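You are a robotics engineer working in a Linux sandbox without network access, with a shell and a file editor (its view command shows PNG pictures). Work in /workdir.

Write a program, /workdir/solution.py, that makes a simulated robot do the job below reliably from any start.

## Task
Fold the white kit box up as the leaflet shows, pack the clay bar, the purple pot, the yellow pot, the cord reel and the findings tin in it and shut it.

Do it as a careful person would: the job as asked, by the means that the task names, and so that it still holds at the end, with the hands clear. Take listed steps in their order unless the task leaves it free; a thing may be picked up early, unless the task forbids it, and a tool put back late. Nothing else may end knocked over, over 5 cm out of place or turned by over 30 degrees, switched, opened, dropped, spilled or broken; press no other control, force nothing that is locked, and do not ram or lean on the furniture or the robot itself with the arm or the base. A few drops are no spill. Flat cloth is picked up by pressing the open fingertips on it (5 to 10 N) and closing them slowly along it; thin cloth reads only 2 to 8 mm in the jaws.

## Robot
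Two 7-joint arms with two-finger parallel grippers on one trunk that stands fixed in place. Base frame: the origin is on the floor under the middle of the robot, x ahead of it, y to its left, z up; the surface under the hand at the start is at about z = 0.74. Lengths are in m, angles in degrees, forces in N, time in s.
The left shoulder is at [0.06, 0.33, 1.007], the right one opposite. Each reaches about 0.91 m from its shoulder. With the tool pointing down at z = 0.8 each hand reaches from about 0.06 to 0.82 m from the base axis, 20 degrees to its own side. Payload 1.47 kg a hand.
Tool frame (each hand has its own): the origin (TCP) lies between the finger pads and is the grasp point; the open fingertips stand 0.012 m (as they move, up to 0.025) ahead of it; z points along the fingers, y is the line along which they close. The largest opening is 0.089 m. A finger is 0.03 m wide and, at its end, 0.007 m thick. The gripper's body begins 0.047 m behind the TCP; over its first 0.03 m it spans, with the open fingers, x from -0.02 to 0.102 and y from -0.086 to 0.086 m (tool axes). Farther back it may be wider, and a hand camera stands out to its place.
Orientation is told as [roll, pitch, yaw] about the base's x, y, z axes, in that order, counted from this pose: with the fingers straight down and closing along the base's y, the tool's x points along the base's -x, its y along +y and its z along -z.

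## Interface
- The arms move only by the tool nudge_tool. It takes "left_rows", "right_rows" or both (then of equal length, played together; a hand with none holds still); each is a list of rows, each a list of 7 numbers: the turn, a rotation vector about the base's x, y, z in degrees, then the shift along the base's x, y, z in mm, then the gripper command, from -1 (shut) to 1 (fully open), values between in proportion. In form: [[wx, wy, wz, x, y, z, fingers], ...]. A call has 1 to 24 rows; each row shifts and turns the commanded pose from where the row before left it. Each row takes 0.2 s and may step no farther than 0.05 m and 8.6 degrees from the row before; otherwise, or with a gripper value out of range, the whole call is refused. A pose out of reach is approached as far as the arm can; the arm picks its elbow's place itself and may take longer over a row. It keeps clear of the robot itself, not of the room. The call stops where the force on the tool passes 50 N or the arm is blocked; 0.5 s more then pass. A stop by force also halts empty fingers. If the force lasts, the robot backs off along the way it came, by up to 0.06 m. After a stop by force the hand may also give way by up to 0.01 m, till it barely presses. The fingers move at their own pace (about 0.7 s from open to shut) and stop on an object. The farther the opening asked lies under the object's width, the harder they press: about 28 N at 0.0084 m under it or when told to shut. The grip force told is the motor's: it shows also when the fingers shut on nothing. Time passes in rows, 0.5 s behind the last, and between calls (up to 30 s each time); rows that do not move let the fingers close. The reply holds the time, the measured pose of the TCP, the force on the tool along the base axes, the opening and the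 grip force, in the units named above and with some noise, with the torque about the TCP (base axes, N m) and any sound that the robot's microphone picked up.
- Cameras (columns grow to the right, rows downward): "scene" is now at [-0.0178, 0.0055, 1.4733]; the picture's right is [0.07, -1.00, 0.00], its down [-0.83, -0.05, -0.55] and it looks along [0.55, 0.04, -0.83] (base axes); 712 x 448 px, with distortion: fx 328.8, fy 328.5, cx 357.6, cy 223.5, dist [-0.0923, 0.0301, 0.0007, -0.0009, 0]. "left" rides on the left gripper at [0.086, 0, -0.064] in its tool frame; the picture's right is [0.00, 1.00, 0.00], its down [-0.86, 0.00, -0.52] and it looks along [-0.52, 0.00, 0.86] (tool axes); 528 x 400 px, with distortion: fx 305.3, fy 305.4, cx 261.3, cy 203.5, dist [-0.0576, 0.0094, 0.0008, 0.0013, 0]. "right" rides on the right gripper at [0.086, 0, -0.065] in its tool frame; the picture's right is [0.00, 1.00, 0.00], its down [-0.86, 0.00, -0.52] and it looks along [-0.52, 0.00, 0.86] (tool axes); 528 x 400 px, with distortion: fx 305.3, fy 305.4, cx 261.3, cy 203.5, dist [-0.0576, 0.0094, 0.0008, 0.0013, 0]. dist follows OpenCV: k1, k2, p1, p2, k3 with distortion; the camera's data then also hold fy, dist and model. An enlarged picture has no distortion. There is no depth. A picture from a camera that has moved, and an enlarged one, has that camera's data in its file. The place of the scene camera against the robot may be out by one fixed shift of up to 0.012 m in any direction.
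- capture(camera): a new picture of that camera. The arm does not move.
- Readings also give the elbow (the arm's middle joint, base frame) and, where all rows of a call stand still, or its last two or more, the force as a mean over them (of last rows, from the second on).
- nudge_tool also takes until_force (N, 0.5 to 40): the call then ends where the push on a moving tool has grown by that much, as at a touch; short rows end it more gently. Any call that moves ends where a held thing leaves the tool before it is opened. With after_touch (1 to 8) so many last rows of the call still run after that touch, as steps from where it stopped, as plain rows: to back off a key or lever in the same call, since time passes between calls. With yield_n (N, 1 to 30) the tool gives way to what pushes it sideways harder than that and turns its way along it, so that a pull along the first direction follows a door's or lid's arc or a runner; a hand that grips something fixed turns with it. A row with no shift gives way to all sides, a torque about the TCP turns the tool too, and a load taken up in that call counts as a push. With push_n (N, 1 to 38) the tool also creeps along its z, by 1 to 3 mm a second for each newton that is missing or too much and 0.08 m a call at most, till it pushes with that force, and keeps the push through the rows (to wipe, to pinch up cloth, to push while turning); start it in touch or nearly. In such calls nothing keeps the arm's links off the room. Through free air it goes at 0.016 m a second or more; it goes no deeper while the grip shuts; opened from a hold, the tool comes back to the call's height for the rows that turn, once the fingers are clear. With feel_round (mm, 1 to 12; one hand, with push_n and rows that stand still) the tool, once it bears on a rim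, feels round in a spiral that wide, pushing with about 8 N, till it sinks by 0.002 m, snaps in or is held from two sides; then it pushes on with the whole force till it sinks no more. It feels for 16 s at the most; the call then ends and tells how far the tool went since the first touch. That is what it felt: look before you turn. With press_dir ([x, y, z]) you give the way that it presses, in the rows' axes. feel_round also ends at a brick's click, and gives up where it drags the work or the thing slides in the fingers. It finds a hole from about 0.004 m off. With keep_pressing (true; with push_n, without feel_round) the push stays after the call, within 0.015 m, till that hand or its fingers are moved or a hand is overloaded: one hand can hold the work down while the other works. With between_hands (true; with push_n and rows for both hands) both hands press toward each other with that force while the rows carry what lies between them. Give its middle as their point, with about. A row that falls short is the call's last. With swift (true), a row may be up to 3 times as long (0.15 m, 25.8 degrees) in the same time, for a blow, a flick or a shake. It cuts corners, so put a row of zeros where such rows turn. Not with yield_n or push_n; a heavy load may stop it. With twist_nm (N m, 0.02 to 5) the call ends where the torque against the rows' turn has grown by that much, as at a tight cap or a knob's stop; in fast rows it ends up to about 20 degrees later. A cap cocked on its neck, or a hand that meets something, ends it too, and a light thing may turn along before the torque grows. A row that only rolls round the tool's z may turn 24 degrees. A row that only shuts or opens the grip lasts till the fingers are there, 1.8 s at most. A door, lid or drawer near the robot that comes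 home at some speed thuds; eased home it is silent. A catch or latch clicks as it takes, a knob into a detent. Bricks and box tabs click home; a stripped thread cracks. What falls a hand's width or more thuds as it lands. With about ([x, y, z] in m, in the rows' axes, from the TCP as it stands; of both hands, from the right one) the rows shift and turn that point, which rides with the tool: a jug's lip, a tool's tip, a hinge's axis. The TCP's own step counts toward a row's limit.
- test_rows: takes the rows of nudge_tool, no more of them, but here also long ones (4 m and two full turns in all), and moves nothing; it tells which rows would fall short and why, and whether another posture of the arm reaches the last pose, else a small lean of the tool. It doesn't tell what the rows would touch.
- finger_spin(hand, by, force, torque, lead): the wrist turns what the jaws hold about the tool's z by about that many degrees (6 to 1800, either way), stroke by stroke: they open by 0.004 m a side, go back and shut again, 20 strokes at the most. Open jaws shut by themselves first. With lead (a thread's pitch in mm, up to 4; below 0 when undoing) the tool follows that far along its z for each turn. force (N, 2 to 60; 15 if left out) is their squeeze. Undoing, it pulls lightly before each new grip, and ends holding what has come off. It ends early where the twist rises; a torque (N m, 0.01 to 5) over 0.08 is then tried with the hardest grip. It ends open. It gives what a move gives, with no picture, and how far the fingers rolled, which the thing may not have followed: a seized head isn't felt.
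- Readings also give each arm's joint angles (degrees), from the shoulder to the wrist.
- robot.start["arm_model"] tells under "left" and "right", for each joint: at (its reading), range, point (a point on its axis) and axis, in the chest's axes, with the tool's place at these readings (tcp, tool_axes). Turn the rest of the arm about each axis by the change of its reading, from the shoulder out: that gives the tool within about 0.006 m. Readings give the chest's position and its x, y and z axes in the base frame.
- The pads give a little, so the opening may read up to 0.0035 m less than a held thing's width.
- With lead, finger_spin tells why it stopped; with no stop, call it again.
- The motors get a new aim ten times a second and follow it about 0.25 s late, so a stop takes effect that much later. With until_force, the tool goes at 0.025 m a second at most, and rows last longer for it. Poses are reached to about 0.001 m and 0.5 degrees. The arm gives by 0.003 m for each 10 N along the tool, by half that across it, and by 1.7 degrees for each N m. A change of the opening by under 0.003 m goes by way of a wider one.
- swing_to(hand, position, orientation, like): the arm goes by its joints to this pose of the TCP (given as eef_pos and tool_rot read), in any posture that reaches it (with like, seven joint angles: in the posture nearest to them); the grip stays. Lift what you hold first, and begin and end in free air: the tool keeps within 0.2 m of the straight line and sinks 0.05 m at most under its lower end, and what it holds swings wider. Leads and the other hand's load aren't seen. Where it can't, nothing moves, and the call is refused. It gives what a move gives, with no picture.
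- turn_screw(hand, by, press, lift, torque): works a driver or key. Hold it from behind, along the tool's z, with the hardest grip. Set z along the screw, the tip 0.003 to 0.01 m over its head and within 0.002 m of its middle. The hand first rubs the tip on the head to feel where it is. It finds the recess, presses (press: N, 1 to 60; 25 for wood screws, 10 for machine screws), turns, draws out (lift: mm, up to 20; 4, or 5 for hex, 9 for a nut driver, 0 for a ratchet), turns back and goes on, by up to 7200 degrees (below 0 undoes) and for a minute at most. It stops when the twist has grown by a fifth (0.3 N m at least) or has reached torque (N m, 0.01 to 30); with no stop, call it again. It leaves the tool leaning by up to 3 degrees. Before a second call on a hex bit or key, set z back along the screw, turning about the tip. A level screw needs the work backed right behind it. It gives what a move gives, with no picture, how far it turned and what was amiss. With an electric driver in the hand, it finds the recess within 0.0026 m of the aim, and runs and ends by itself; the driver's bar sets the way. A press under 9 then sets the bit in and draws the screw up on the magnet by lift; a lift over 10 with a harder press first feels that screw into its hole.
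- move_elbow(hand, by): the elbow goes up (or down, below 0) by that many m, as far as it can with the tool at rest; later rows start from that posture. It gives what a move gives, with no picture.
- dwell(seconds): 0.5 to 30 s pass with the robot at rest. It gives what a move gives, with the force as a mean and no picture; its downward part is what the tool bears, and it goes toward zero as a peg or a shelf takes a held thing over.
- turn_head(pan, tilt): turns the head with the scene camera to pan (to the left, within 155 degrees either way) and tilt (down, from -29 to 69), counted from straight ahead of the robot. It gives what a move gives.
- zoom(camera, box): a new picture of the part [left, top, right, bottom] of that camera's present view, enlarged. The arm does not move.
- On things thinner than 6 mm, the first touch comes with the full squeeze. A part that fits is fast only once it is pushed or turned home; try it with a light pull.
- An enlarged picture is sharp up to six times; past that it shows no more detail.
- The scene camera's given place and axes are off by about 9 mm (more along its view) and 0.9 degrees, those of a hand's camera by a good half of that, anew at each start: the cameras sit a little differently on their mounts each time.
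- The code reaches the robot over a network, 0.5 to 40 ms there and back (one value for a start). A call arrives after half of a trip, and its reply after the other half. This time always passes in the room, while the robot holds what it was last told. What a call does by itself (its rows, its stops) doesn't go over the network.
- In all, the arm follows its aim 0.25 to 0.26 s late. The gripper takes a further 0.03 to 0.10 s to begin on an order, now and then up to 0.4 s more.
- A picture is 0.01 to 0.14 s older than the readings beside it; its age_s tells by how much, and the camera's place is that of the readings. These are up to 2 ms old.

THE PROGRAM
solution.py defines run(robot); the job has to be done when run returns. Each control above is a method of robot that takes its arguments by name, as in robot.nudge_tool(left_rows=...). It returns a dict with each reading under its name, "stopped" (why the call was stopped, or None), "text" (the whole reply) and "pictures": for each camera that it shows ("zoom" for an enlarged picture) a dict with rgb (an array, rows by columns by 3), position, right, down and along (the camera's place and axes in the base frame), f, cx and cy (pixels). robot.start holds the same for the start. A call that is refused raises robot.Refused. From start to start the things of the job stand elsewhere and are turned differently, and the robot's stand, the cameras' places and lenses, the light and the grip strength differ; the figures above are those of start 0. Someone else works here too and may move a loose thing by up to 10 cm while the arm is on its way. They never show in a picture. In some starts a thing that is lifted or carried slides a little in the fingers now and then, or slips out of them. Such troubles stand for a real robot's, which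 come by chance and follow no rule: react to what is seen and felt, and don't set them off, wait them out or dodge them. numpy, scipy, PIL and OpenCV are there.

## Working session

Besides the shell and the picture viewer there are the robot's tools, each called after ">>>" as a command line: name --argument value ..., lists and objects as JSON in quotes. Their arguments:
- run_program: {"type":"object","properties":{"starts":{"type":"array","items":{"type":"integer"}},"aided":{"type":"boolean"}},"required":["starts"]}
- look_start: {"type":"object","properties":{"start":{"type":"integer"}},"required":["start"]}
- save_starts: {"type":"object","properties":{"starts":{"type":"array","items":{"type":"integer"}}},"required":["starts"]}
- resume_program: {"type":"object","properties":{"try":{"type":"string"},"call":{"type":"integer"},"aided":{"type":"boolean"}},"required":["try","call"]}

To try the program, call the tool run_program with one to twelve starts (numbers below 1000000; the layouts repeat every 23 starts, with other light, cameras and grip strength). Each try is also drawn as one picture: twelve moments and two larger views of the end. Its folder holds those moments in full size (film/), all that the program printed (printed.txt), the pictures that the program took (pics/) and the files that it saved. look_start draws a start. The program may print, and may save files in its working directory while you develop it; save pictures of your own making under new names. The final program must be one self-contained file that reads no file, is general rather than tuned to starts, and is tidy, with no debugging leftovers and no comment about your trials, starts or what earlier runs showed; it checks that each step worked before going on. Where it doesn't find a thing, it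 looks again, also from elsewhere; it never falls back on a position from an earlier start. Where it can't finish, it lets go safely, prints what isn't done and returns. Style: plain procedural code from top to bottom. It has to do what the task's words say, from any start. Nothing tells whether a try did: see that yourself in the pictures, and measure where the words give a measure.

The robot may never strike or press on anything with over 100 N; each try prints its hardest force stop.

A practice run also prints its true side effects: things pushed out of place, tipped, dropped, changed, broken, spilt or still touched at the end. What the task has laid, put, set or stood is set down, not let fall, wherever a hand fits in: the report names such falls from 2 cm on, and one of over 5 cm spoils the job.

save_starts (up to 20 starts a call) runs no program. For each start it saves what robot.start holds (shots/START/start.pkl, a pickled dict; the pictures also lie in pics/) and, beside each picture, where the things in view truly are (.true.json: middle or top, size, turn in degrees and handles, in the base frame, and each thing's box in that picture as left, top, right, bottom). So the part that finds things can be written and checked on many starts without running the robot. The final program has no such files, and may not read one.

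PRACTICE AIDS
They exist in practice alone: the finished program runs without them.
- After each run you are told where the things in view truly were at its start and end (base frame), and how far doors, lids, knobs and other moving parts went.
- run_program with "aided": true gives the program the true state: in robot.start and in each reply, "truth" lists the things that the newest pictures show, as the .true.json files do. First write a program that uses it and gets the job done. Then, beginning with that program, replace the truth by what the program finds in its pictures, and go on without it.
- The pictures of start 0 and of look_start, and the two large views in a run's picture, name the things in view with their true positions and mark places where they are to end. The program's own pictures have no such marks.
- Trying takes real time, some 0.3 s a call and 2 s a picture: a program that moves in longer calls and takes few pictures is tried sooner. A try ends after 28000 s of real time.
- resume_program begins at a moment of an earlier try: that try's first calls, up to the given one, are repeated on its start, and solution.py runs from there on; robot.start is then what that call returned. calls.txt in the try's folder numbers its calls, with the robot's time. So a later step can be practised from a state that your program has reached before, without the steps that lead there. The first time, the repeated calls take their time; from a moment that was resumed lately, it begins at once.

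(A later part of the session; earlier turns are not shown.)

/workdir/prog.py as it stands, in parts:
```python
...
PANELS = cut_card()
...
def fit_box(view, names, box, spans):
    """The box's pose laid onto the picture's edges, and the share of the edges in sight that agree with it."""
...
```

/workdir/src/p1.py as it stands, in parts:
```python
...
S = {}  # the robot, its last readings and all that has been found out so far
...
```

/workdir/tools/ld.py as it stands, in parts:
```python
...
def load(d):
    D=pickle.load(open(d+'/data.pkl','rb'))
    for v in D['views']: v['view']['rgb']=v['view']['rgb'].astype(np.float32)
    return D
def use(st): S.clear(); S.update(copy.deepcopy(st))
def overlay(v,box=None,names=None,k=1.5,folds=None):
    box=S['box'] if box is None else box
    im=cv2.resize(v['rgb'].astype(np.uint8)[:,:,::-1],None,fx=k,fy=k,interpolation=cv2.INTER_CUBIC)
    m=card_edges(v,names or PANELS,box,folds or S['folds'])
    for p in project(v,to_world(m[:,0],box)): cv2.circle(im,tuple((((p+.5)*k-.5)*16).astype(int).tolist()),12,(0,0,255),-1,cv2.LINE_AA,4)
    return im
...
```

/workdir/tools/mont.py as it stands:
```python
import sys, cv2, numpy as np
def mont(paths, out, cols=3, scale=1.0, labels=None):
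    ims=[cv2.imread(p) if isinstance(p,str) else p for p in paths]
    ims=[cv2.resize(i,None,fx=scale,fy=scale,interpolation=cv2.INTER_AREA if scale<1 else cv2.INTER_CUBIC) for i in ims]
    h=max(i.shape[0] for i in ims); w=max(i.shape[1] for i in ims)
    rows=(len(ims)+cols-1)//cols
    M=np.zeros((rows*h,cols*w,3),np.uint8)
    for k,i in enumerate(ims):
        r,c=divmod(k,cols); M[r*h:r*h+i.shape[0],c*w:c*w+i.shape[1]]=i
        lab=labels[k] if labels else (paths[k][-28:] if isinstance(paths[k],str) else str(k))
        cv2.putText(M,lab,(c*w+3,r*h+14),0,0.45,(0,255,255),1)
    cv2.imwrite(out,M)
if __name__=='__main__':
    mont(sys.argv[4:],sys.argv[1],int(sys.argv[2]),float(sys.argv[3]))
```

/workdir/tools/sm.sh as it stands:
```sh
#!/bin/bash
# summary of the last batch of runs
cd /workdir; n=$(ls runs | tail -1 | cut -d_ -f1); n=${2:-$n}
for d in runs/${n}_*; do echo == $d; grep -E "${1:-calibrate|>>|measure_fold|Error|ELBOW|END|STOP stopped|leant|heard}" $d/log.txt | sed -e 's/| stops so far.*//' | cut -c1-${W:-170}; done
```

>>> run_program --starts '[1,9]' --aided true

```text
start 1: the program ran to its end; ended at 338 s after 160 calls; force stops 0; side effects: none; picture: runs/049_start1/film.png
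truly, at the start (base frame, m): white kit box middle [0.452, 0.022, 0.741], turned -93.0 degrees; clay bar middle [0.616, -0.189, 0.751], turned 156.0 degrees; white kit box inside top [0.453, 0.022, 0.743], turned -93.0 degrees; purple pot middle [0.814, -0.069, 0.752], turned 102.0 degrees; yellow pot middle [0.819, -0.151, 0.752], turned -52.0 degrees; cord reel middle [0.519, -0.214, 0.752], turned 44.0 degrees; findings tin middle [0.431, -0.196, 0.75], turned 174.0 degrees; white kit box left side middle [0.457, 0.136, 0.741], turned to 0.0 degrees (shut 90.0, open 0.0); white kit box left front ear middle [0.355, 0.141, 0.741], turned to -0.0 degrees (shut 90.0, open 0.0); white kit box left back ear middle [0.558, 0.13, 0.741], turned to 0.0 degrees (shut 90.0, open 0.0); white kit box front wall middle [0.35, 0.027, 0.741], turned to -0.0 degrees (shut 90.0, open 0.0); white kit box back wall middle [0.553, 0.017, 0.741], turned to -0.0 degrees (shut 90.0, open 0.0); white kit box wall top middle [0.323, 0.029, 0.741], turned to -0.0 degrees (shut 90.0, open 0.0); white kit box inner wall middle [0.295, 0.03, 0.741], turned to 0.0 degrees (shut 90.0, open 0.0); white kit box right side middle [0.446, -0.091, 0.741], turned to 0.0 degrees (shut 90.0, open 0.0); leaflet middle [0.61, -0.359, 0.873], turned -180.0 degrees
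truly, at the end (base frame, m): white kit box middle [0.472, 0.022, 0.741], turned -91.0 degrees; clay bar middle [0.616, -0.189, 0.751], turned 156.0 degrees; white kit box inside top [0.474, 0.022, 0.743], turned -91.0 degrees; purple pot middle [0.814, -0.069, 0.752], turned 102.0 degrees; yellow pot middle [0.819, -0.151, 0.752], turned -52.0 degrees; cord reel middle [0.519, -0.214, 0.752], turned 44.0 degrees; findings tin middle [0.431, -0.196, 0.75], turned 174.0 degrees; white kit box inner wall middle [0.339, 0.024, 0.797], turned to 7.7 degrees (shut 90.0, open 0.0); white kit box wall top middle [0.354, 0.023, 0.773], turned to 15.8 degrees (shut 90.0, open 0.0); white kit box left back ear middle [0.548, 0.09, 0.773], turned to 86.9 degrees (shut 90.0, open 0.0); white kit box back wall middle [0.573, 0.02, 0.742], turned to 0.1 degrees (shut 90.0, open 0.0); white kit box front wall middle [0.376, 0.023, 0.756], turned to 36.1 degrees (shut 90.0, open 0.0); white kit box right back ear middle [0.546, -0.049, 0.773], turned to 86.9 degrees (shut 90.0, open 0.0); white kit box left side middle [0.473, 0.118, 0.765], turned to 73.5 degrees (shut 90.0, open 0.0); white kit box left front ear middle [0.397, 0.091, 0.773], turned to 83.6 degrees (shut 90.0, open 0.0); white kit box right front ear middle [0.397, -0.045, 0.773], turned to 87.8 degrees (shut 90.0, open 0.0)
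truly, parts that move: white kit box left side turns from 90 (shut) to 0 (open) degrees: 0 at the start, 0 to 125 on the way, 73.5 at the end; white kit box left front ear turns from 90 (shut) to 0 (open) degrees: -0 at the start, -0 to 157.6 on the way, 83.6 at the end; white kit box left back ear turns from 90 (shut) to 0 (open) degrees: 0 at the start, 0 to 163.2 on the way, 86.9 at the end; white kit box front wall turns from 90 (shut) to 0 (open) degrees: -0 at the start, -0 to 68.5 on the way, 36.1 at the end; white kit box back wall turns from 90 (shut) to 0 (open) degrees: -0 at the start, -0 to 0.2 on the way, 0.1 at the end; white kit box wall top turns from 90 (shut) to 0 (open) degrees: -0 at the start, -0 to 38.7 on the way, 15.8 at the end; white kit box inner wall turns from 90 (shut) to 0 (open) degrees: 0 at the start, 0 to 22 on the way, 7.7 at the end; white kit box right side turns from 90 (shut) to 0 (open) degrees: 0 at the start, 0 to 124.7 on the way, 73.3 at the end

start 9: the program ran to its end; ended at 335 s after 161 calls; force stops 0; side effects: none; picture: runs/049_start9/film.png
truly, at the start (base frame, m): white kit box middle [0.583, 0.093, 0.741], turned -25.0 degrees; clay bar middle [0.729, -0.109, 0.751], turned 162.0 degrees; white kit box inside top [0.584, 0.094, 0.743], turned -25.0 degrees; purple pot middle [0.824, 0.213, 0.752], turned 65.0 degrees; yellow pot middle [0.782, 0.054, 0.752], turned 51.0 degrees; cord reel middle [0.581, -0.285, 0.752], turned 38.0 degrees; findings tin middle [0.608, -0.172, 0.75], turned 53.0 degrees; white kit box left side middle [0.48, 0.14, 0.741], turned to 0.0 degrees (shut 90.0, open 0.0); white kit box inner wall middle [0.517, -0.05, 0.741], turned to -0.0 degrees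 (shut 90.0, open 0.0); white kit box left front ear middle [0.437, 0.047, 0.741], turned to -0.0 degrees (shut 90.0, open 0.0); white kit box wall top middle [0.529, -0.025, 0.741], turned to -0.0 degrees (shut 90.0, open 0.0); white kit box left back ear middle [0.522, 0.232, 0.741], turned to 0.0 degrees (shut 90.0, open 0.0); white kit box front wall middle [0.541, 0.001, 0.741], turned to -0.0 degrees (shut 90.0, open 0.0); white kit box back wall middle [0.625, 0.184, 0.741], turned to -0.0 degrees (shut 90.0, open 0.0); white kit box right front ear middle [0.643, -0.048, 0.741], turned to -0.0 degrees (shut 90.0, open 0.0); white kit box left lid wing middle [0.573, 0.318, 0.741], turned to 0.0 degrees (shut 90.0, open 0.0)
truly, at the end (base frame, m): white kit box middle [0.499, 0.022, 0.741], turned -53.0 degrees; clay bar middle [0.729, -0.109, 0.751], turned 162.0 degrees; white kit box inside top [0.501, 0.023, 0.743], turned -53.0 degrees; purple pot middle [0.824, 0.213, 0.752], turned 65.0 degrees; yellow pot middle [0.782, 0.053, 0.752], turned 50.0 degrees; cord reel middle [0.581, -0.285, 0.752], turned 38.0 degrees; findings tin middle [0.608, -0.172, 0.75], turned 53.0 degrees; white kit box left back ear middle [0.516, 0.122, 0.773], turned to 88.8 degrees (shut 90.0, open 0.0); white kit box right front ear middle [0.48, -0.077, 0.773], turned to 86.9 degrees (shut 90.0, open 0.0); white kit box left lid wing middle [0.598, 0.225, 0.742], turned to 0.0 degrees (shut 90.0, open 0.0); white kit box left side middle [0.442, 0.099, 0.765], turned to 72.3 degrees (shut 90.0, open 0.0); white kit box right side middle [0.557, -0.055, 0.765], turned to 74.9 degrees (shut 90.0, open 0.0); white kit box wall top middle [0.396, -0.056, 0.742], turned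 to 0.5 degrees (shut 90.0, open 0.0); white kit box back wall middle [0.581, 0.083, 0.742], turned to 0.0 degrees (shut 90.0, open 0.0); white kit box front wall middle [0.418, -0.039, 0.742], turned to 0.0 degrees (shut 90.0, open 0.0); white kit box inner wall middle [0.374, -0.072, 0.742], turned to 0.0 degrees (shut 90.0, open 0.0)
truly, parts that move: white kit box left side turns from 90 (shut) to 0 (open) degrees: 0 at the start, 0 to 123 on the way, 72.3 at the end; white kit box inner wall turns from 90 (shut) to 0 (open) degrees: -0 at the start, -0 to -0 on the way, 0 at the end; white kit box left front ear turns from 90 (shut) to 0 (open) degrees: -0 at the start, -0 to 162.6 on the way, 86.5 at the end; white kit box wall top turns from 90 (shut) to 0 (open) degrees: -0 at the start, -0 to 0.6 on the way, 0.5 at the end; white kit box left back ear turns from 90 (shut) to 0 (open) degrees: 0 at the start, 0 to 164.4 on the way, 88.8 at the end; white kit box front wall turns from 90 (shut) to 0 (open) degrees: -0 at the start, -0 to -0 on the way, 0 at the end; white kit box back wall turns from 90 (shut) to 0 (open) degrees: -0 at the start, -0 to 0.1 on the way, 0 at the end; white kit box right front ear turns from 90 (shut) to 0 (open) degrees: -0 at the start, -0 to 162.6 on the way, 86.9 at the end
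```

```bash
cd /workdir; tools/sm.sh "calibrate|>>|measure_fold|Error|ELBOW|END|STOP stopped|leant|heard|fit_box|find_thing|best_pose|swing|travel:"
```

```text
== runs/049_start1
21 [44] run/find_box/travel: L[11. -29.2 208.8] f[0.2 0. -0.3] w89 
35 [72] find_box/park/travel: R[7.9 33.8 212.4] f[-0.7 1.1 -0.1] w89 
 fit_box 0.16 err[30.8 -12.6 -0.3]
 fit_box 0.70 err[7.7 0.9 -0.2]
 fit_box 0.46 err[11. 1.8 -0.3]
 fit_box 0.71 err[-7.4 0. -0. ]
 fit_box 0.63 err[0.4 4.1 0.2]
 fit_box 0.66 err[-1.5 4.5 -0. ]
 fit_box 0.70 err[0.5 -2.5 -0.2]
 calibrate 0.91 box[451.5 22.5 -2.9] err[-0.5 0.5 0.1] table740.0 [-2. 14.1 -8.8 -0.7 -0.6 -0.2] [11. -2.1 3.5 -0.3 -0.3 -0.2] [2.2 -4.9 -4.1 -1.2 -0.4 -0. ]
>> survey at call 36
 find_thing clay bar err[-1.3 -0.5 -2.4]
 find_thing findings tin err[-0.7 0.3 0. ]
 find_thing cord reel err[-0.7 -0.7 0. ]
 find_thing purple pot err[-2.5 0.5 0. ]
 find_thing yellow pot err[-1.3 0.5 0. ]
>> place_box tray at call 47
 best_pose [451.5 22.5 -2.9] -> [451.5 22.5 1.1]
 fit_box 1.00 err[-0.1 0.3 0.1]
 fit_box 0.99 err[-0.4 0. 0. ]
>> fold_side right at call 57
 fit_box 0.98 err[0.3 0.6 0. ]
 fit_box 0.97 err[-0.4 0.1 -0.1]
 measure_fold right side 72 true 73.0
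>> fold_side left at call 76
 fit_box 0.98 err[-0.4 -0.2 -0.1]
 fit_box 0.89 err[0.1 0.1 0.1]
 measure_fold left side 72 true 73.2
>> fold_ears right at call 95
 fit_box 0.87 err[0.2 0.8 0.2]
117 [248] fold_ears/stand_by/travel: R[0.3 -140.3 110.9] f[-0.2 -0.3 0.3] 
 fit_box 0.94 err[0.2 0.5 0.1]
 measure_fold right side 73 true 73.4
 measure_fold right front ear 88 true 88.0
 measure_fold right back ear 88 true 87.0
>> fold_ears left at call 119
 fit_box 0.98 err[-0.3 -0.4 0.1]
 fit_box 0.93 err[-0.6 -0.2 0.2]
 measure_fold left side 72 true 73.6
 measure_fold left front ear 84 true 83.7
 measure_fold left back ear 108 true 86.9
>> raise_front at call 141
 fit_box 0.97 err[-1.3 0. 0.4]
>> lock_front at call 159
 box, share = fit_box(view, S["steady"], S["box"], (7, 4, 2))
 File "solution.py", line 461, in fit_box
 raise RuntimeError("the box is hidden")
RuntimeError: the box is hidden
END real 289 elbow -345.0
== runs/049_start9
2 [3] run/raise_arms/move: R[437.3 -152.4 369.6] f[-0.1 0.4 0.4] ELBOW-368 J[66.1, -13.3, -34.9] 
20 [33] run/find_box/travel: L[-21.5 -21.8 209.6] f[0.4 -0.6 -0.3] w89 
34 [59] find_box/park/travel: R[33. 4.9 209. ] f[0.2 0.9 0.3] w88 
 fit_box 0.29 err[18.7 -3.9 1.3]
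 fit_box 0.42 err[0.7 -2.1 0.5]
 fit_box 0.52 err[1.9 -1.5 0.5]
 fit_box 0.66 err[-1.2 2.2 0.2]
 fit_box 0.68 err[-1.7 1.2 0.5]
 fit_box 0.90 err[-1.5 0.5 0.1]
 fit_box 0.72 err[3.4 -0.2 0.6]
 calibrate 0.97 box[583.2 92. 65.2] err[0.2 -0. 0.2] table739.9 [-14.6 0.9 18. -1.1 0.1 1.3] [1.9 4.6 6.8 0.3 -0.3 0.3] [2.3 2.9 -2.3 0.4 -0.1 0. ]
>> survey at call 35
 find_thing clay bar err[-0.8 -2. -2. ]
 find_thing findings tin err[-1. -1. 0.]
 find_thing cord reel err[0.4 -1. 0. ]
 find_thing purple pot err[-1. -1.8 0. ]
 find_thing yellow pot err[0.4 -2. 0. ]
>> place_box tray at call 46
 best_pose [583.2 92. 65.2] -> [473.2 22. 29.2]
 fit_box 0.99 err[0.3 -0.2 0.2]
 fit_box 0.09 err[-36.4 -6.5 -17.3]
 fit_box 1.00 err[0.2 -0.1 -0.4]
 fit_box 1.00 err[0.1 -0.4 -0.4]
 fit_box 0.09 err[-22.8 -2.9 -10.3]
 fit_box 0.99 err[1. -0.3 0.1]
 fit_box 1.00 err[-0.1 -0.6 0. ]
 fit_box 1.00 err[0.7 -0.5 0.1]
>> fold_side right at call 78
 fit_box 0.99 err[-0.3 -0.4 0.1]
 fit_box 0.97 err[0.5 0.3 0.1]
 measure_fold right side 74 true 74.5
>> fold_side left at call 97
 fit_box 0.91 err[0.4 -0.6 0.1]
 fit_box 0.88 err[0.8 -0.1 -0.3]
 measure_fold left side 64 true 64.7
>> fold_ears right at call 116
 fit_box 0.81 err[-0.3 0.1 -0.2]
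 fit_box 0.95 err[0.3 -0.2 -0.4]
 measure_fold right side 75 true 74.9
 measure_fold right front ear 87 true 86.9
 measure_fold right back ear 88 true None
>> fold_ears left at call 138
139 [288] pin/hold_down/travel: R[-122.7 -176.5 169.8] f[0.3 -1.1 -0.6] off[0 0 0 0] 
 fit_box 0.98 err[0.9 -0. -0.3]
 fit_box 0.94 err[0.9 -0.4 -0.3]
 measure_fold left side 71 true 72.3
 measure_fold left front ear -0 true None
 measure_fold left back ear 110 true 88.8
 raise RuntimeError("an ear is not folded in")
RuntimeError: an ear is not folded in
END real 294 elbow -370.59999999999997
```

```bash
cd /workdir; sed -n '/>> place_box/,/>> fold_side/p' runs/049_start9/log.txt | grep -E "slide_card|touch" | cut -c1-150; sed -n '/>> fold_side left/,/>> fold_ears/p' runs/049_start9/log.txt | cut -c1-130;  cat > /tmp/a.py <<'EOF'
exec(open('/workdir/tools/ld.py').read())
ims=[]
for d,k in (('runs/049_start1',-3),('runs/049_start9',-1)):
    D=load(d); e=D['views'][k]; use(D['end']); S['box']=e['state']['box']; f={**dict.fromkeys(PANELS,0),**{n:88 for n in PANELS if 'ear' in n},'left side':73,'right side':74}
    S['folds']=f; S['box']=fit_box(e['view'],['lid','flap','left wing','right wing','inner'],S['box'],(5,3))[0]
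    ims+= [cv2.resize(e['view']['rgb'].astype(np.uint8)[:,:,::-1],None,fx=2,fy=2,interpolation=cv2.INTER_CUBIC)[150:850,300:1150],overlay(e['view'],k=2)[150:850,300:1150]]
mont(ims,'view/a.png',2,1)
EOF
python3 /tmp/a.py
```

```text
47 [90] slide_card/travel/move: L[57.1 74. 14.7] f[-0.6 0.3 0.1] off[0 0 0 0] 
48 [92] slide_card/touch_down/shift: L[57.4 74.5 3.3] f[-0.2 0.6 -0.2] STOP touch
49 [97] slide_card/travel/move: R[-56.5 -75.7 18.3] f[1. 0.2 1.4] 
50 [99] slide_card/touch_down/shift: R[-58.2 -75.2 3.3] f[0.3 0. 1.4] STOP touch
52 [104] run/place_box/slide_card: L[-18. 95.7 3.3] f[2.9 0.6 7.8] R[-197.7 41.5 3.4] f[0.7 -2.9 7.1] off[-84 41 -19 0] 
53 [105] run/place_box/slide_card: L[-18.5 97.2 60.1] f[0. 0.7 -0.2] R[-201.6 44. 57.7] f[0.5 0. -0.4] 
58 [115] slide_card/travel/move: L[59.5 77. 18.8] f[0.2 -0.8 -1. ] off[0 0 0 0] 
59 [118] slide_card/touch_down/shift: L[57.5 76.9 3.2] f[0.5 0.5 0.4] STOP touch
60 [120] slide_card/travel/move: R[-57.4 -75.9 16.1] f[0.9 -0.4 -0.3] 
61 [123] slide_card/touch_down/shift: R[-58.2 -75.6 3.4] f[0.1 0.3 0. ] STOP touch
63 [126] run/place_box/slide_card: L[47.3 74.1 3.3] f[3.1 0.4 6.9] R[-105.5 -39.9 3.3] f[2.1 -3. 7.5] off[-17 8 -7 0] 
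64 [127] run/place_box/slide_card: L[43. 76.1 59.3] f[0.1 -0.1 0. ] R[-109.1 -36.8 57.8] f[0. 0. 0.8] 
69 [137] slide_card/travel/move: L[55.4 77.7 15. ] f[-0.1 -0.1 1.6] off[-1 1 0 0] 
70 [140] slide_card/touch_down/shift: L[58.2 76.3 3.4] f[0.1 0.7 -0.2] STOP touch
71 [142] slide_card/travel/move: R[-57.1 -74.4 14.4] f[-0.8 0.8 0.4] 
72 [145] slide_card/touch_down/shift: R[-57.7 -76.4 3.4] f[-0.1 -0.6 0.8] STOP touch
74 [147] run/place_box/slide_card: L[55.3 74.5 3.2] f[2.9 2.7 8.1] R[-83.3 -58. 3.5] f[1.3 -3.8 7.5] off[-5 3 -3 0] 
75 [148] run/place_box/slide_card: L[51.7 75.8 57.6] f[0.4 0.3 0.1] R[-87.4 -54.7 58.8] f[-0.9 0.6 -0.2] 
>> fold_side left at call 97
98 [198] hold_down/travel/move: R[1.8 -58.1 15.8] f[-0. 0.3 0. ] 
99 [200] hold_down/touch_down/shift: R[0.9 -57.9 3.4] f[-0.2 0. 0. ] STOP touch
100 [203] pin/hold_down/shift: R[3. -57.9 3. ] f[-10.4 -0.5 25.4] off[2 0 0 0] 
 fit_box 0.91 err[0.4 -0.6 0.1]
102 [206] lift_edge/travel/move: L[-0.4 150. 10.2] f[-0.6 0.1 0.1] off[0 1 0 0] 
103 [208] fold_side/lift_edge/shift: L[0.7 148.4 0.5] f[0.1 0.6 0.6] STOP touch
104 [209] fold_side/lift_edge/shift: L[0.7 148.2 0.3] f[-0.6 0.4 2.9] 
105 [211] fold_side/lift_edge/shift: L[0.8 143.6 0.3] f[1.2 14.1 11.4] 
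106 [212] fold_side/lift_edge/shift: L[0.9 143.5 0.4] f[0.6 12.5 6.4] 
107 [213] run/fold_side/lift_edge: L[0.5 136.6 18.5] f[2.2 12.3 -0.2] LS22 off[1 -3 1 0] 
108 [214] run/fold_side/lift_edge: L[1.2 116.1 41. ] f[-0.7 10.1 10.6] LS57 off[1 -4 1 0] 
109 [216] fold_side/lift_edge/move: L[-1.4 151. 52.4] f[0.5 -0.4 -0.5] LS25 
110 [220] fold_side/push_over/move: L[1.6 72.4 35.9] f[-1.1 -6.8 16.2] LS122 
111 [228] fold_side/push_over/pause: L[1.8 72.2 35.5] f[-0.1 -7. 15.2] R[4.3 -61.3 2.9] f[-3.3 -2.9 23.9] 
112 [231] fold_side/push_over/move: L[-2.1 145.6 67.3] f[0.9 -0.6 -0.1] LS65 
113 [232] fold_side/let_go/shift: R[-2. -58.1 61. ] f[-0.1 0.3 -0.3] off[1 -3 1 0] 
114 [234] stand_by/travel/move: R[-117.5 -178.1 171.2] f[-0.1 -0.4 0.2] 
115 [238] stand_by/travel/move: L[115.5 179.5 170.5] f[-0.4 -1.1 -0.2] 
 fit_box 0.88 err[0.8 -0.1 -0.3]
 measure_fold left side 64 true 64.7
>> fold_ears right at call 116
```

View /workdir/view/a.png

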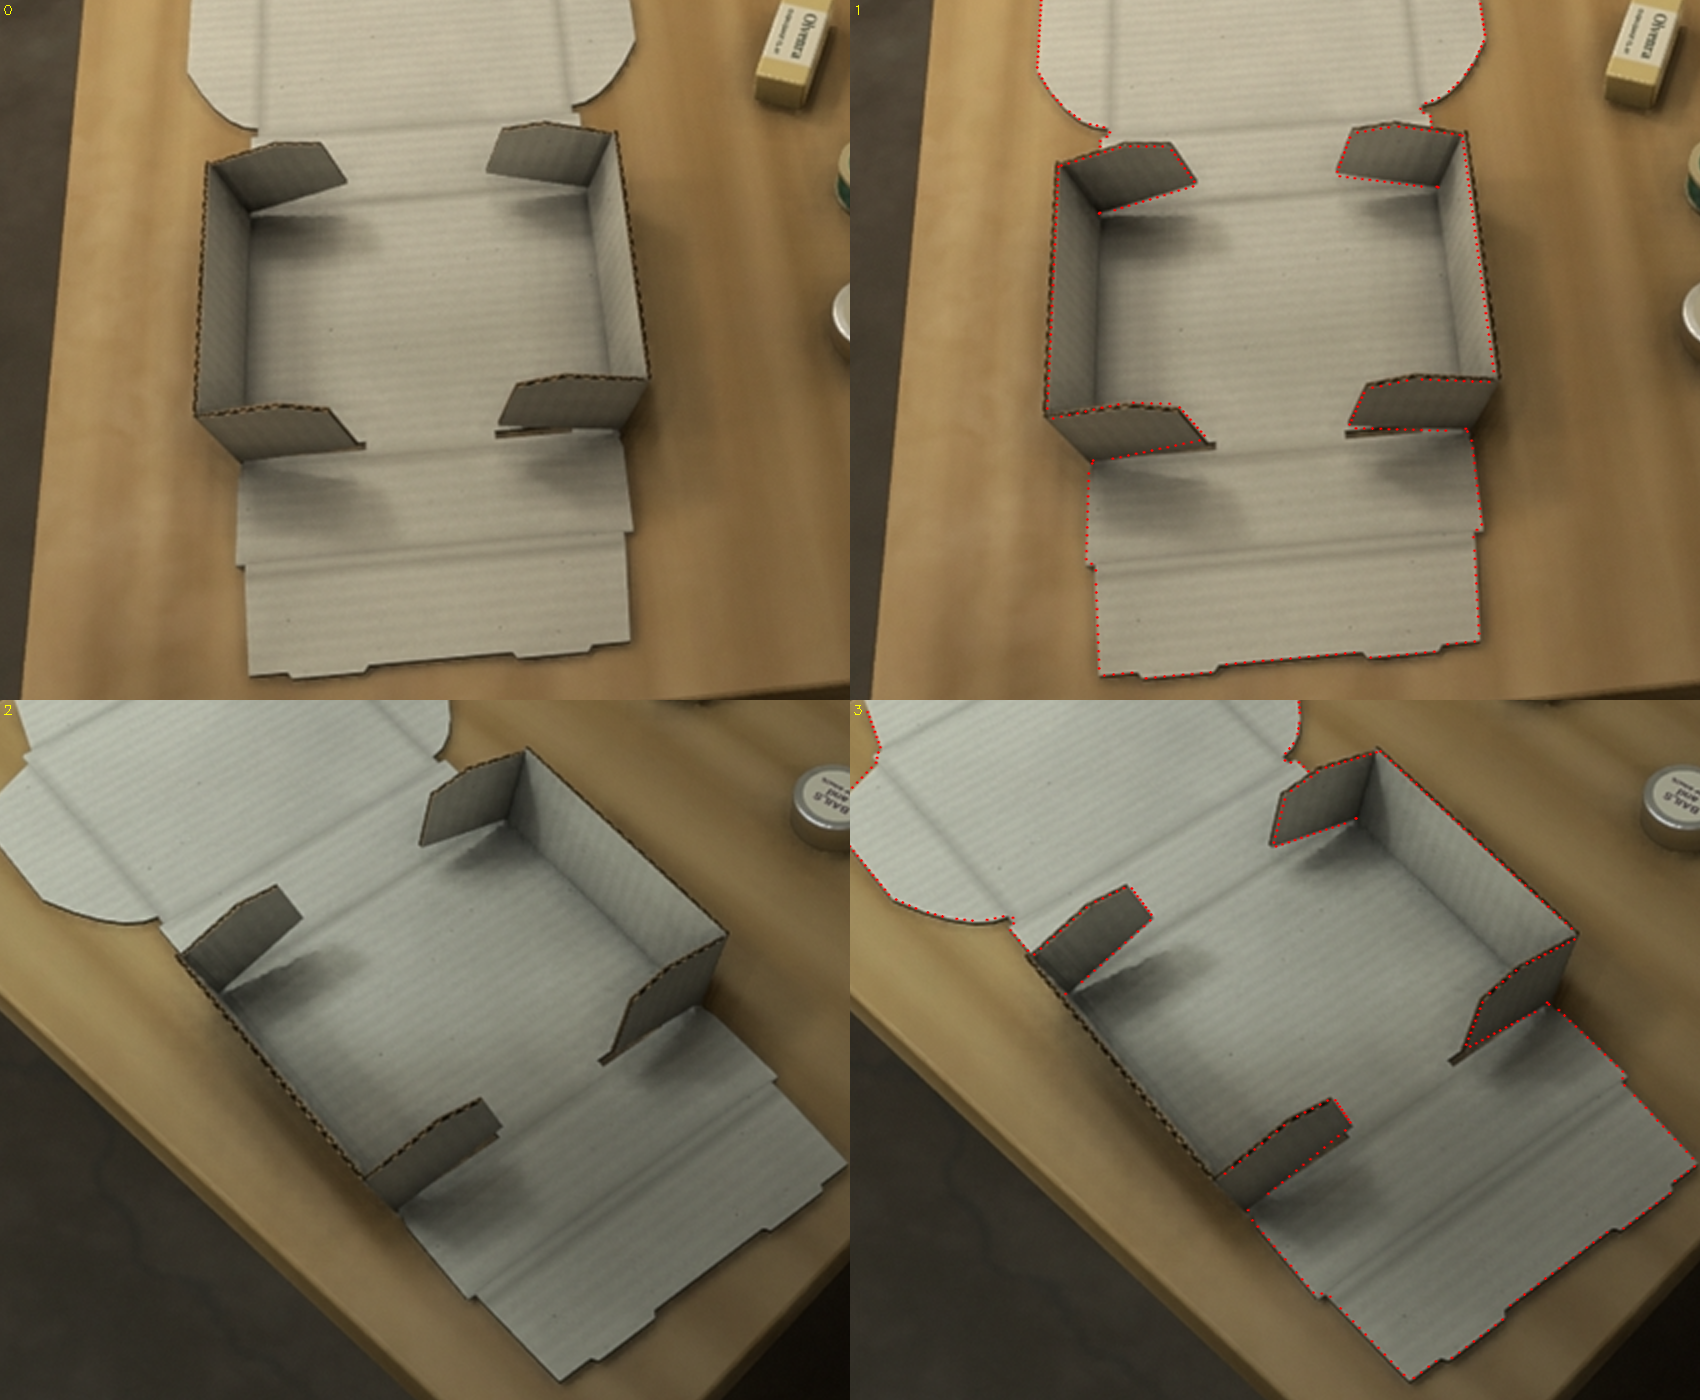

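```bash
cd /workdir; ls runs/039_start1/pics | grep zoom.png | tail -3; ls runs/044_start1/pics | grep zoom.png | tail -3;  python3 tools/mont.py view/a.png 2 1.3 $(ls runs/039_start1/pics/*zoom.png | head -1) $(ls runs/040_start1/pics/*zoom.png | head -1) $(ls runs/044_start1/pics/*zoom.png | head -1) $(ls runs/044_start1/pics/*zoom.png | tail -1)
```

```text
302_zoom.png
305_zoom.png
309_zoom.png
344_zoom.png
353_zoom.png
357_zoom.png
```

View /workdir/view/a.png

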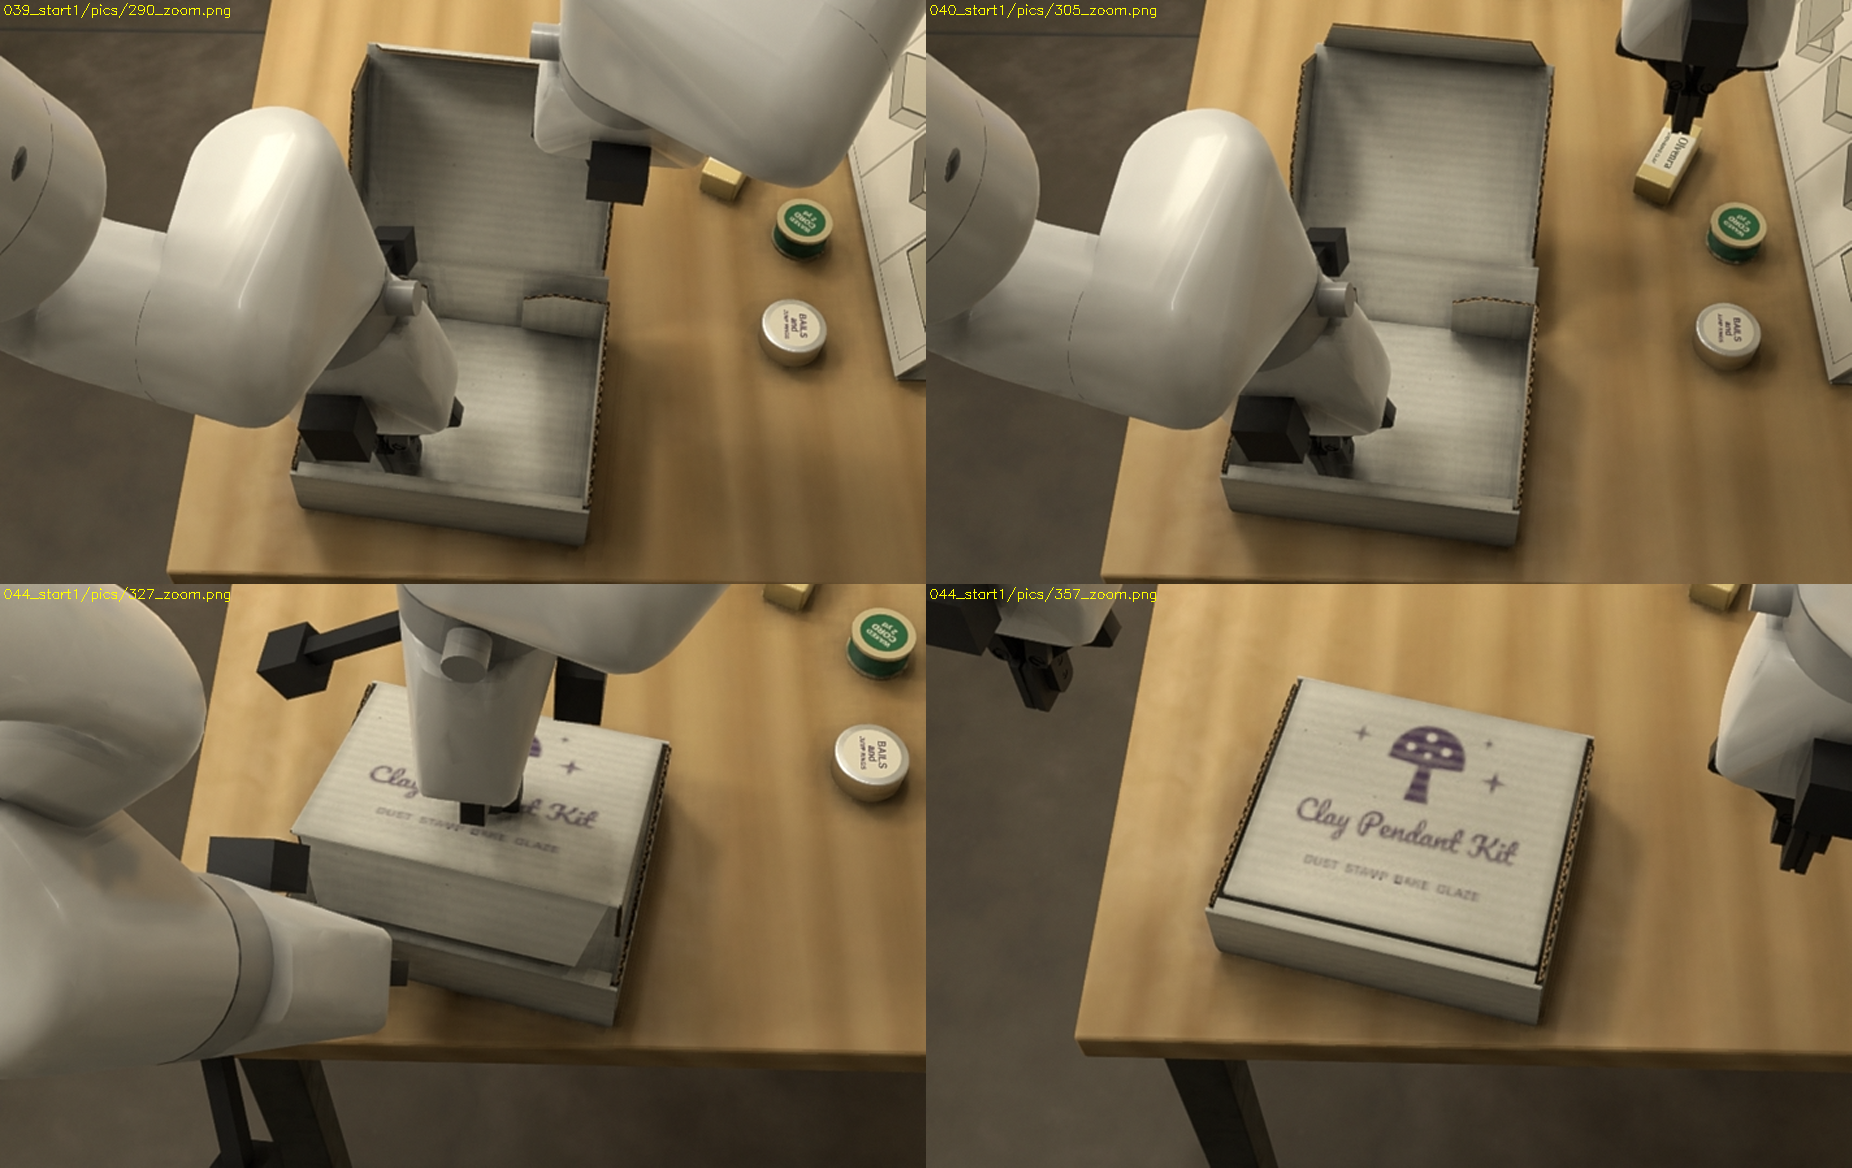

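```bash
cd /workdir; wc -l src/*.py; cat src/p1.py
```

```text
   94 src/dev.py
  220 src/p1.py
  360 src/p2.py
  130 src/p3.py
  114 src/p4.py
  181 src/p5.py
   17 src/p9.py
 1116 total
"""Fold the kit box, pack the five things in it and shut it.

Lengths are in mm, angles in degrees, forces in N. Unless a name says "world", places are in the box's frame:
the origin is on the table under the middle of the box's floor, x runs toward the lid and y to the left.
A hand's place is that of its fingertips. Its turn is (azimuth of its camera, lean toward +x, lean toward +y).
"""
import cv2
import numpy as np
from scipy.optimize import least_squares
from scipy.spatial.transform import Rotation

UP = np.array([0.0, 0.0, 1.0])
TOOL_DOWN = np.diag([-1.0, 1.0, -1.0])
SIGN = {"left": 1, "right": -1}
OTHER = {"left": "right", "right": "left"}
ELBOW_UP = [0, -20, 10, 115, 0, 85, 10]
WRIST_REACH = 625

S = {}  # the robot, its last readings and all that has been found out so far


# ---------------------------------------------------------------- geometry

def sind(angle):
    return np.sin(np.radians(angle))


def cosd(angle):
    return np.cos(np.radians(angle))


def bearing(v):
    return np.degrees(np.arctan2(v[1], v[0]))


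def wrapped(angle):
    return (angle + 180) % 360 - 180


def rotation(vector):
    return Rotation.from_rotvec(np.radians(vector)).as_matrix()


def about_z(angle):
    c, s = cosd(angle), sind(angle)
    return np.array([[c, -s, 0], [s, c, 0], [0, 0, 1]])


def to_world(points, box=None):
    x, y, yaw = S["box"] if box is None else box
    return np.asarray(points, float) @ about_z(yaw).T + (x, y, S["table"])


def to_box(points, box=None):
    x, y, yaw = S["box"] if box is None else box
    return (np.asarray(points, float) - (x, y, S["table"])) @ about_z(yaw)


def world_way(vector):
    return (about_z(S["box"][2]) @ np.asarray(vector, float)).tolist()


def tool_axes(turn):
    return rotation([-turn[2], turn[1], 0]) @ about_z(turn[0] - 180) @ TOOL_DOWN


def tool_turn(axes):
    back = -axes[:, 2]
    lean = back[:2] / (np.hypot(*back[:2]) + 1e-12) * np.degrees(np.arccos(min(back[2], 1)))
    return np.array([bearing(rotation([lean[1], -lean[0], 0]) @ axes[:, 0]), *lean])


def tip_ahead(grip):
    return np.interp(grip, [-1, -0.5, 0, 0.5, 1], [24, 23.3, 21.5, 17.5, 11])


def shoulder(hand, box=None):
    """The hand's shoulder in the frame of the box, or of each of several poses of it."""
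    x, y, yaw = np.transpose(S["box"] if box is None else box)
    x, y = 60 - x, 330 * SIGN[hand] - y
    return np.stack([x * cosd(yaw) + y * sind(yaw), y * cosd(yaw) - x * sind(yaw), 0 * x + 1007 - S["table"]], -1)


def stretch(hand, place, turn, box=None):
    """How much farther from the shoulder the wrist would be than is comfortable."""
    along = tool_axes(turn)[:, 2]
    arm = shoulder(hand, box) - (np.asarray(place, float) - 271 * along)
    return np.hypot(arm @ along, np.linalg.norm(np.cross(arm, along), axis=-1) - 76) - WRIST_REACH


def within_reach(hand, place, turn):
    """The turn, leant toward the shoulder as far as the place demands."""
    turn = np.array(turn, float)
    home = (shoulder(hand) - place)[:2]
    for _ in range(50):
        if stretch(hand, place, turn) <= 0:
            break
        turn[1:] += home / np.linalg.norm(home)
    return turn


# ---------------------------------------------------------------- moving

def opening(hand):
    return S["now"][hand + "_width"] * 1000


def world_tool(hand):
    """The tool's origin and axes in the world."""
    axes = Rotation.from_euler("xyz", S["now"][hand + "_tool_rot"], degrees=True).as_matrix() @ TOOL_DOWN
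    return np.array(S["now"][hand + "_eef_pos"]) * 1000, axes


def tip(hand):
    origin, axes = world_tool(hand)
    return to_box(origin + axes[:, 2] * tip_ahead(opening(hand) / 44.5 - 1))


def turn_of(hand):
    return tool_turn(about_z(-S["box"][2]) @ world_tool(hand)[1])


def force(hand):
    return about_z(-S["box"][2]) @ S["now"][hand + "_contact_force"]


def pause(seconds):
    S["now"] = S["robot"].dwell(seconds=seconds)


def play(rows, **options):
    """Play rows for one or both hands. Tells whether they ended at a touch."""
    if "press_dir" in options:
        options["press_dir"] = world_way(options["press_dir"])
    for first in range(0, len(next(iter(rows.values()))), 24):
        part = {hand + "_rows": [world_way(row[:3]) + world_way(row[3:6]) + [float(row[6])]
                                 for row in rows[hand][first:first + 24]] for hand in rows}
        reply = S["now"] = S["robot"].nudge_tool(**part, **options)
        S["clicks"] += reply["text"].count("click")
        if reply["stopped"] and "as much as was asked" in reply["stopped"]:
            return True
        if reply["stopped"]:
            raise RuntimeError(reply["stopped"])
        if "out of reach" in reply["text"]:
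            raise RuntimeError("a place was out of reach")
    return False


def shift(hand, way, rows=1, grip=None, **options):
    """Shift the hand from where it was last told to be."""
    if grip is not None:
        S["grip"][hand] = grip
    return play({hand: [[0, 0, 0, *np.divide(way, rows), S["grip"][hand]]] * rows}, **options)


def move(hand, *path, grip=None, step=40, **options):
    """Move through places (x, y, z), each of which may be followed by a turn. The camera never passes the arm."""
    if grip is not None:
        S["grip"][hand] = grip
    grip = S["grip"][hand]
    place, turn = tip(hand), turn_of(hand)
    home = bearing(shoulder(hand) - place)
    turn[0] = home + (turn[0] - home) % 360
    ahead, axes = tip_ahead(opening(hand) / 44.5 - 1), tool_axes(turn)
    origin = place - axes[:, 2] * ahead
    rows = []
    for point in path:
        goal = np.array(point[:3], float)
        aim = within_reach(hand, goal, point[3:] if len(point) > 3 else turn)
        home += wrapped(bearing(shoulder(hand) - goal) - home)
        aim[0] = home + (aim[0] - home) % 360
        swing = np.linalg.norm(aim - turn)
        length = np.linalg.norm(goal - place) + abs(tip_ahead(grip) - ahead) / 2 + 4
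        count = int(np.ceil(max(length / step, swing / 8)))
        for part in np.arange(1, count + 1) / count:
            new_axes = tool_axes(turn + (aim - turn) * part)
            new_origin = place + (goal - place) * part - new_axes[:, 2] * (ahead + (tip_ahead(grip) - ahead) * part)
            spin = Rotation.from_matrix(new_axes @ axes.T).as_rotvec(degrees=True)
            rows.append([*spin, *(new_origin - origin), grip])
            origin, axes = new_origin, new_axes
        place, turn, ahead = goal, aim, tip_ahead(grip)
    return play({hand: rows}, **options)


def travel(hand, place, turn, grip=-1, height=85):
    """Go up, across and down to a place. An elbow that has wandered sideways is first brought back."""
    x, y, z = tip(hand)
    above = (x, y, max(z, height))
    across = (place[0], place[1], max(place[2], height))
    joints = np.array(S["now"][hand + "_joint angles"])
    wandered = abs(joints[0] - joints[2]) > 32
    if z < height - 5 and (wandered or grip != S["grip"][hand]):
        move(hand, above)
    if wandered:
        joints[[0, 2]] = (joints[0] + joints[2]) / 2
        S["now"] = S["robot"].swing_to(hand=hand, position=S["now"][hand + "_eef_pos"],
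                                       orientation=S["now"][hand + "_tool_rot"], like=joints.tolist())
    move(hand, above, above, (*across, *turn), across, place, grip=grip)


def park(hand):
    """Raise the hand in front of its shoulder, where it hides nothing."""
    y = 300 if hand == "left" else min(S["box"][1], 0) - 300
    travel(hand, to_box((430, y, 1080)), (-S["box"][2], 0, 0), height=150)


def stand_by(hand):
    """Wait beside the box, out of the head's line of sight."""
    aside = about_z(bearing(S["box"]) - S["box"][2]) @ (0, 215 * SIGN[hand], 0)
    travel(hand, aside + 170 * UP, (-S["box"][2], 0, 0), height=110)


def raise_arms():
    """Bring both arms high over the table, with their elbows up."""
    for hand, s in SIGN.items():
        x, y, z = tip(hand)
        move(hand, (x, y, z + 20), (max(x, 430), s * min(s * y, 290), 370), grip=-1)
    for hand, s in SIGN.items():
        S["now"] = S["robot"].swing_to(hand=hand, position=[0.43, 0.3 * s, 1.12], orientation=[0, 0, 180],
                                       like=ELBOW_UP)
```

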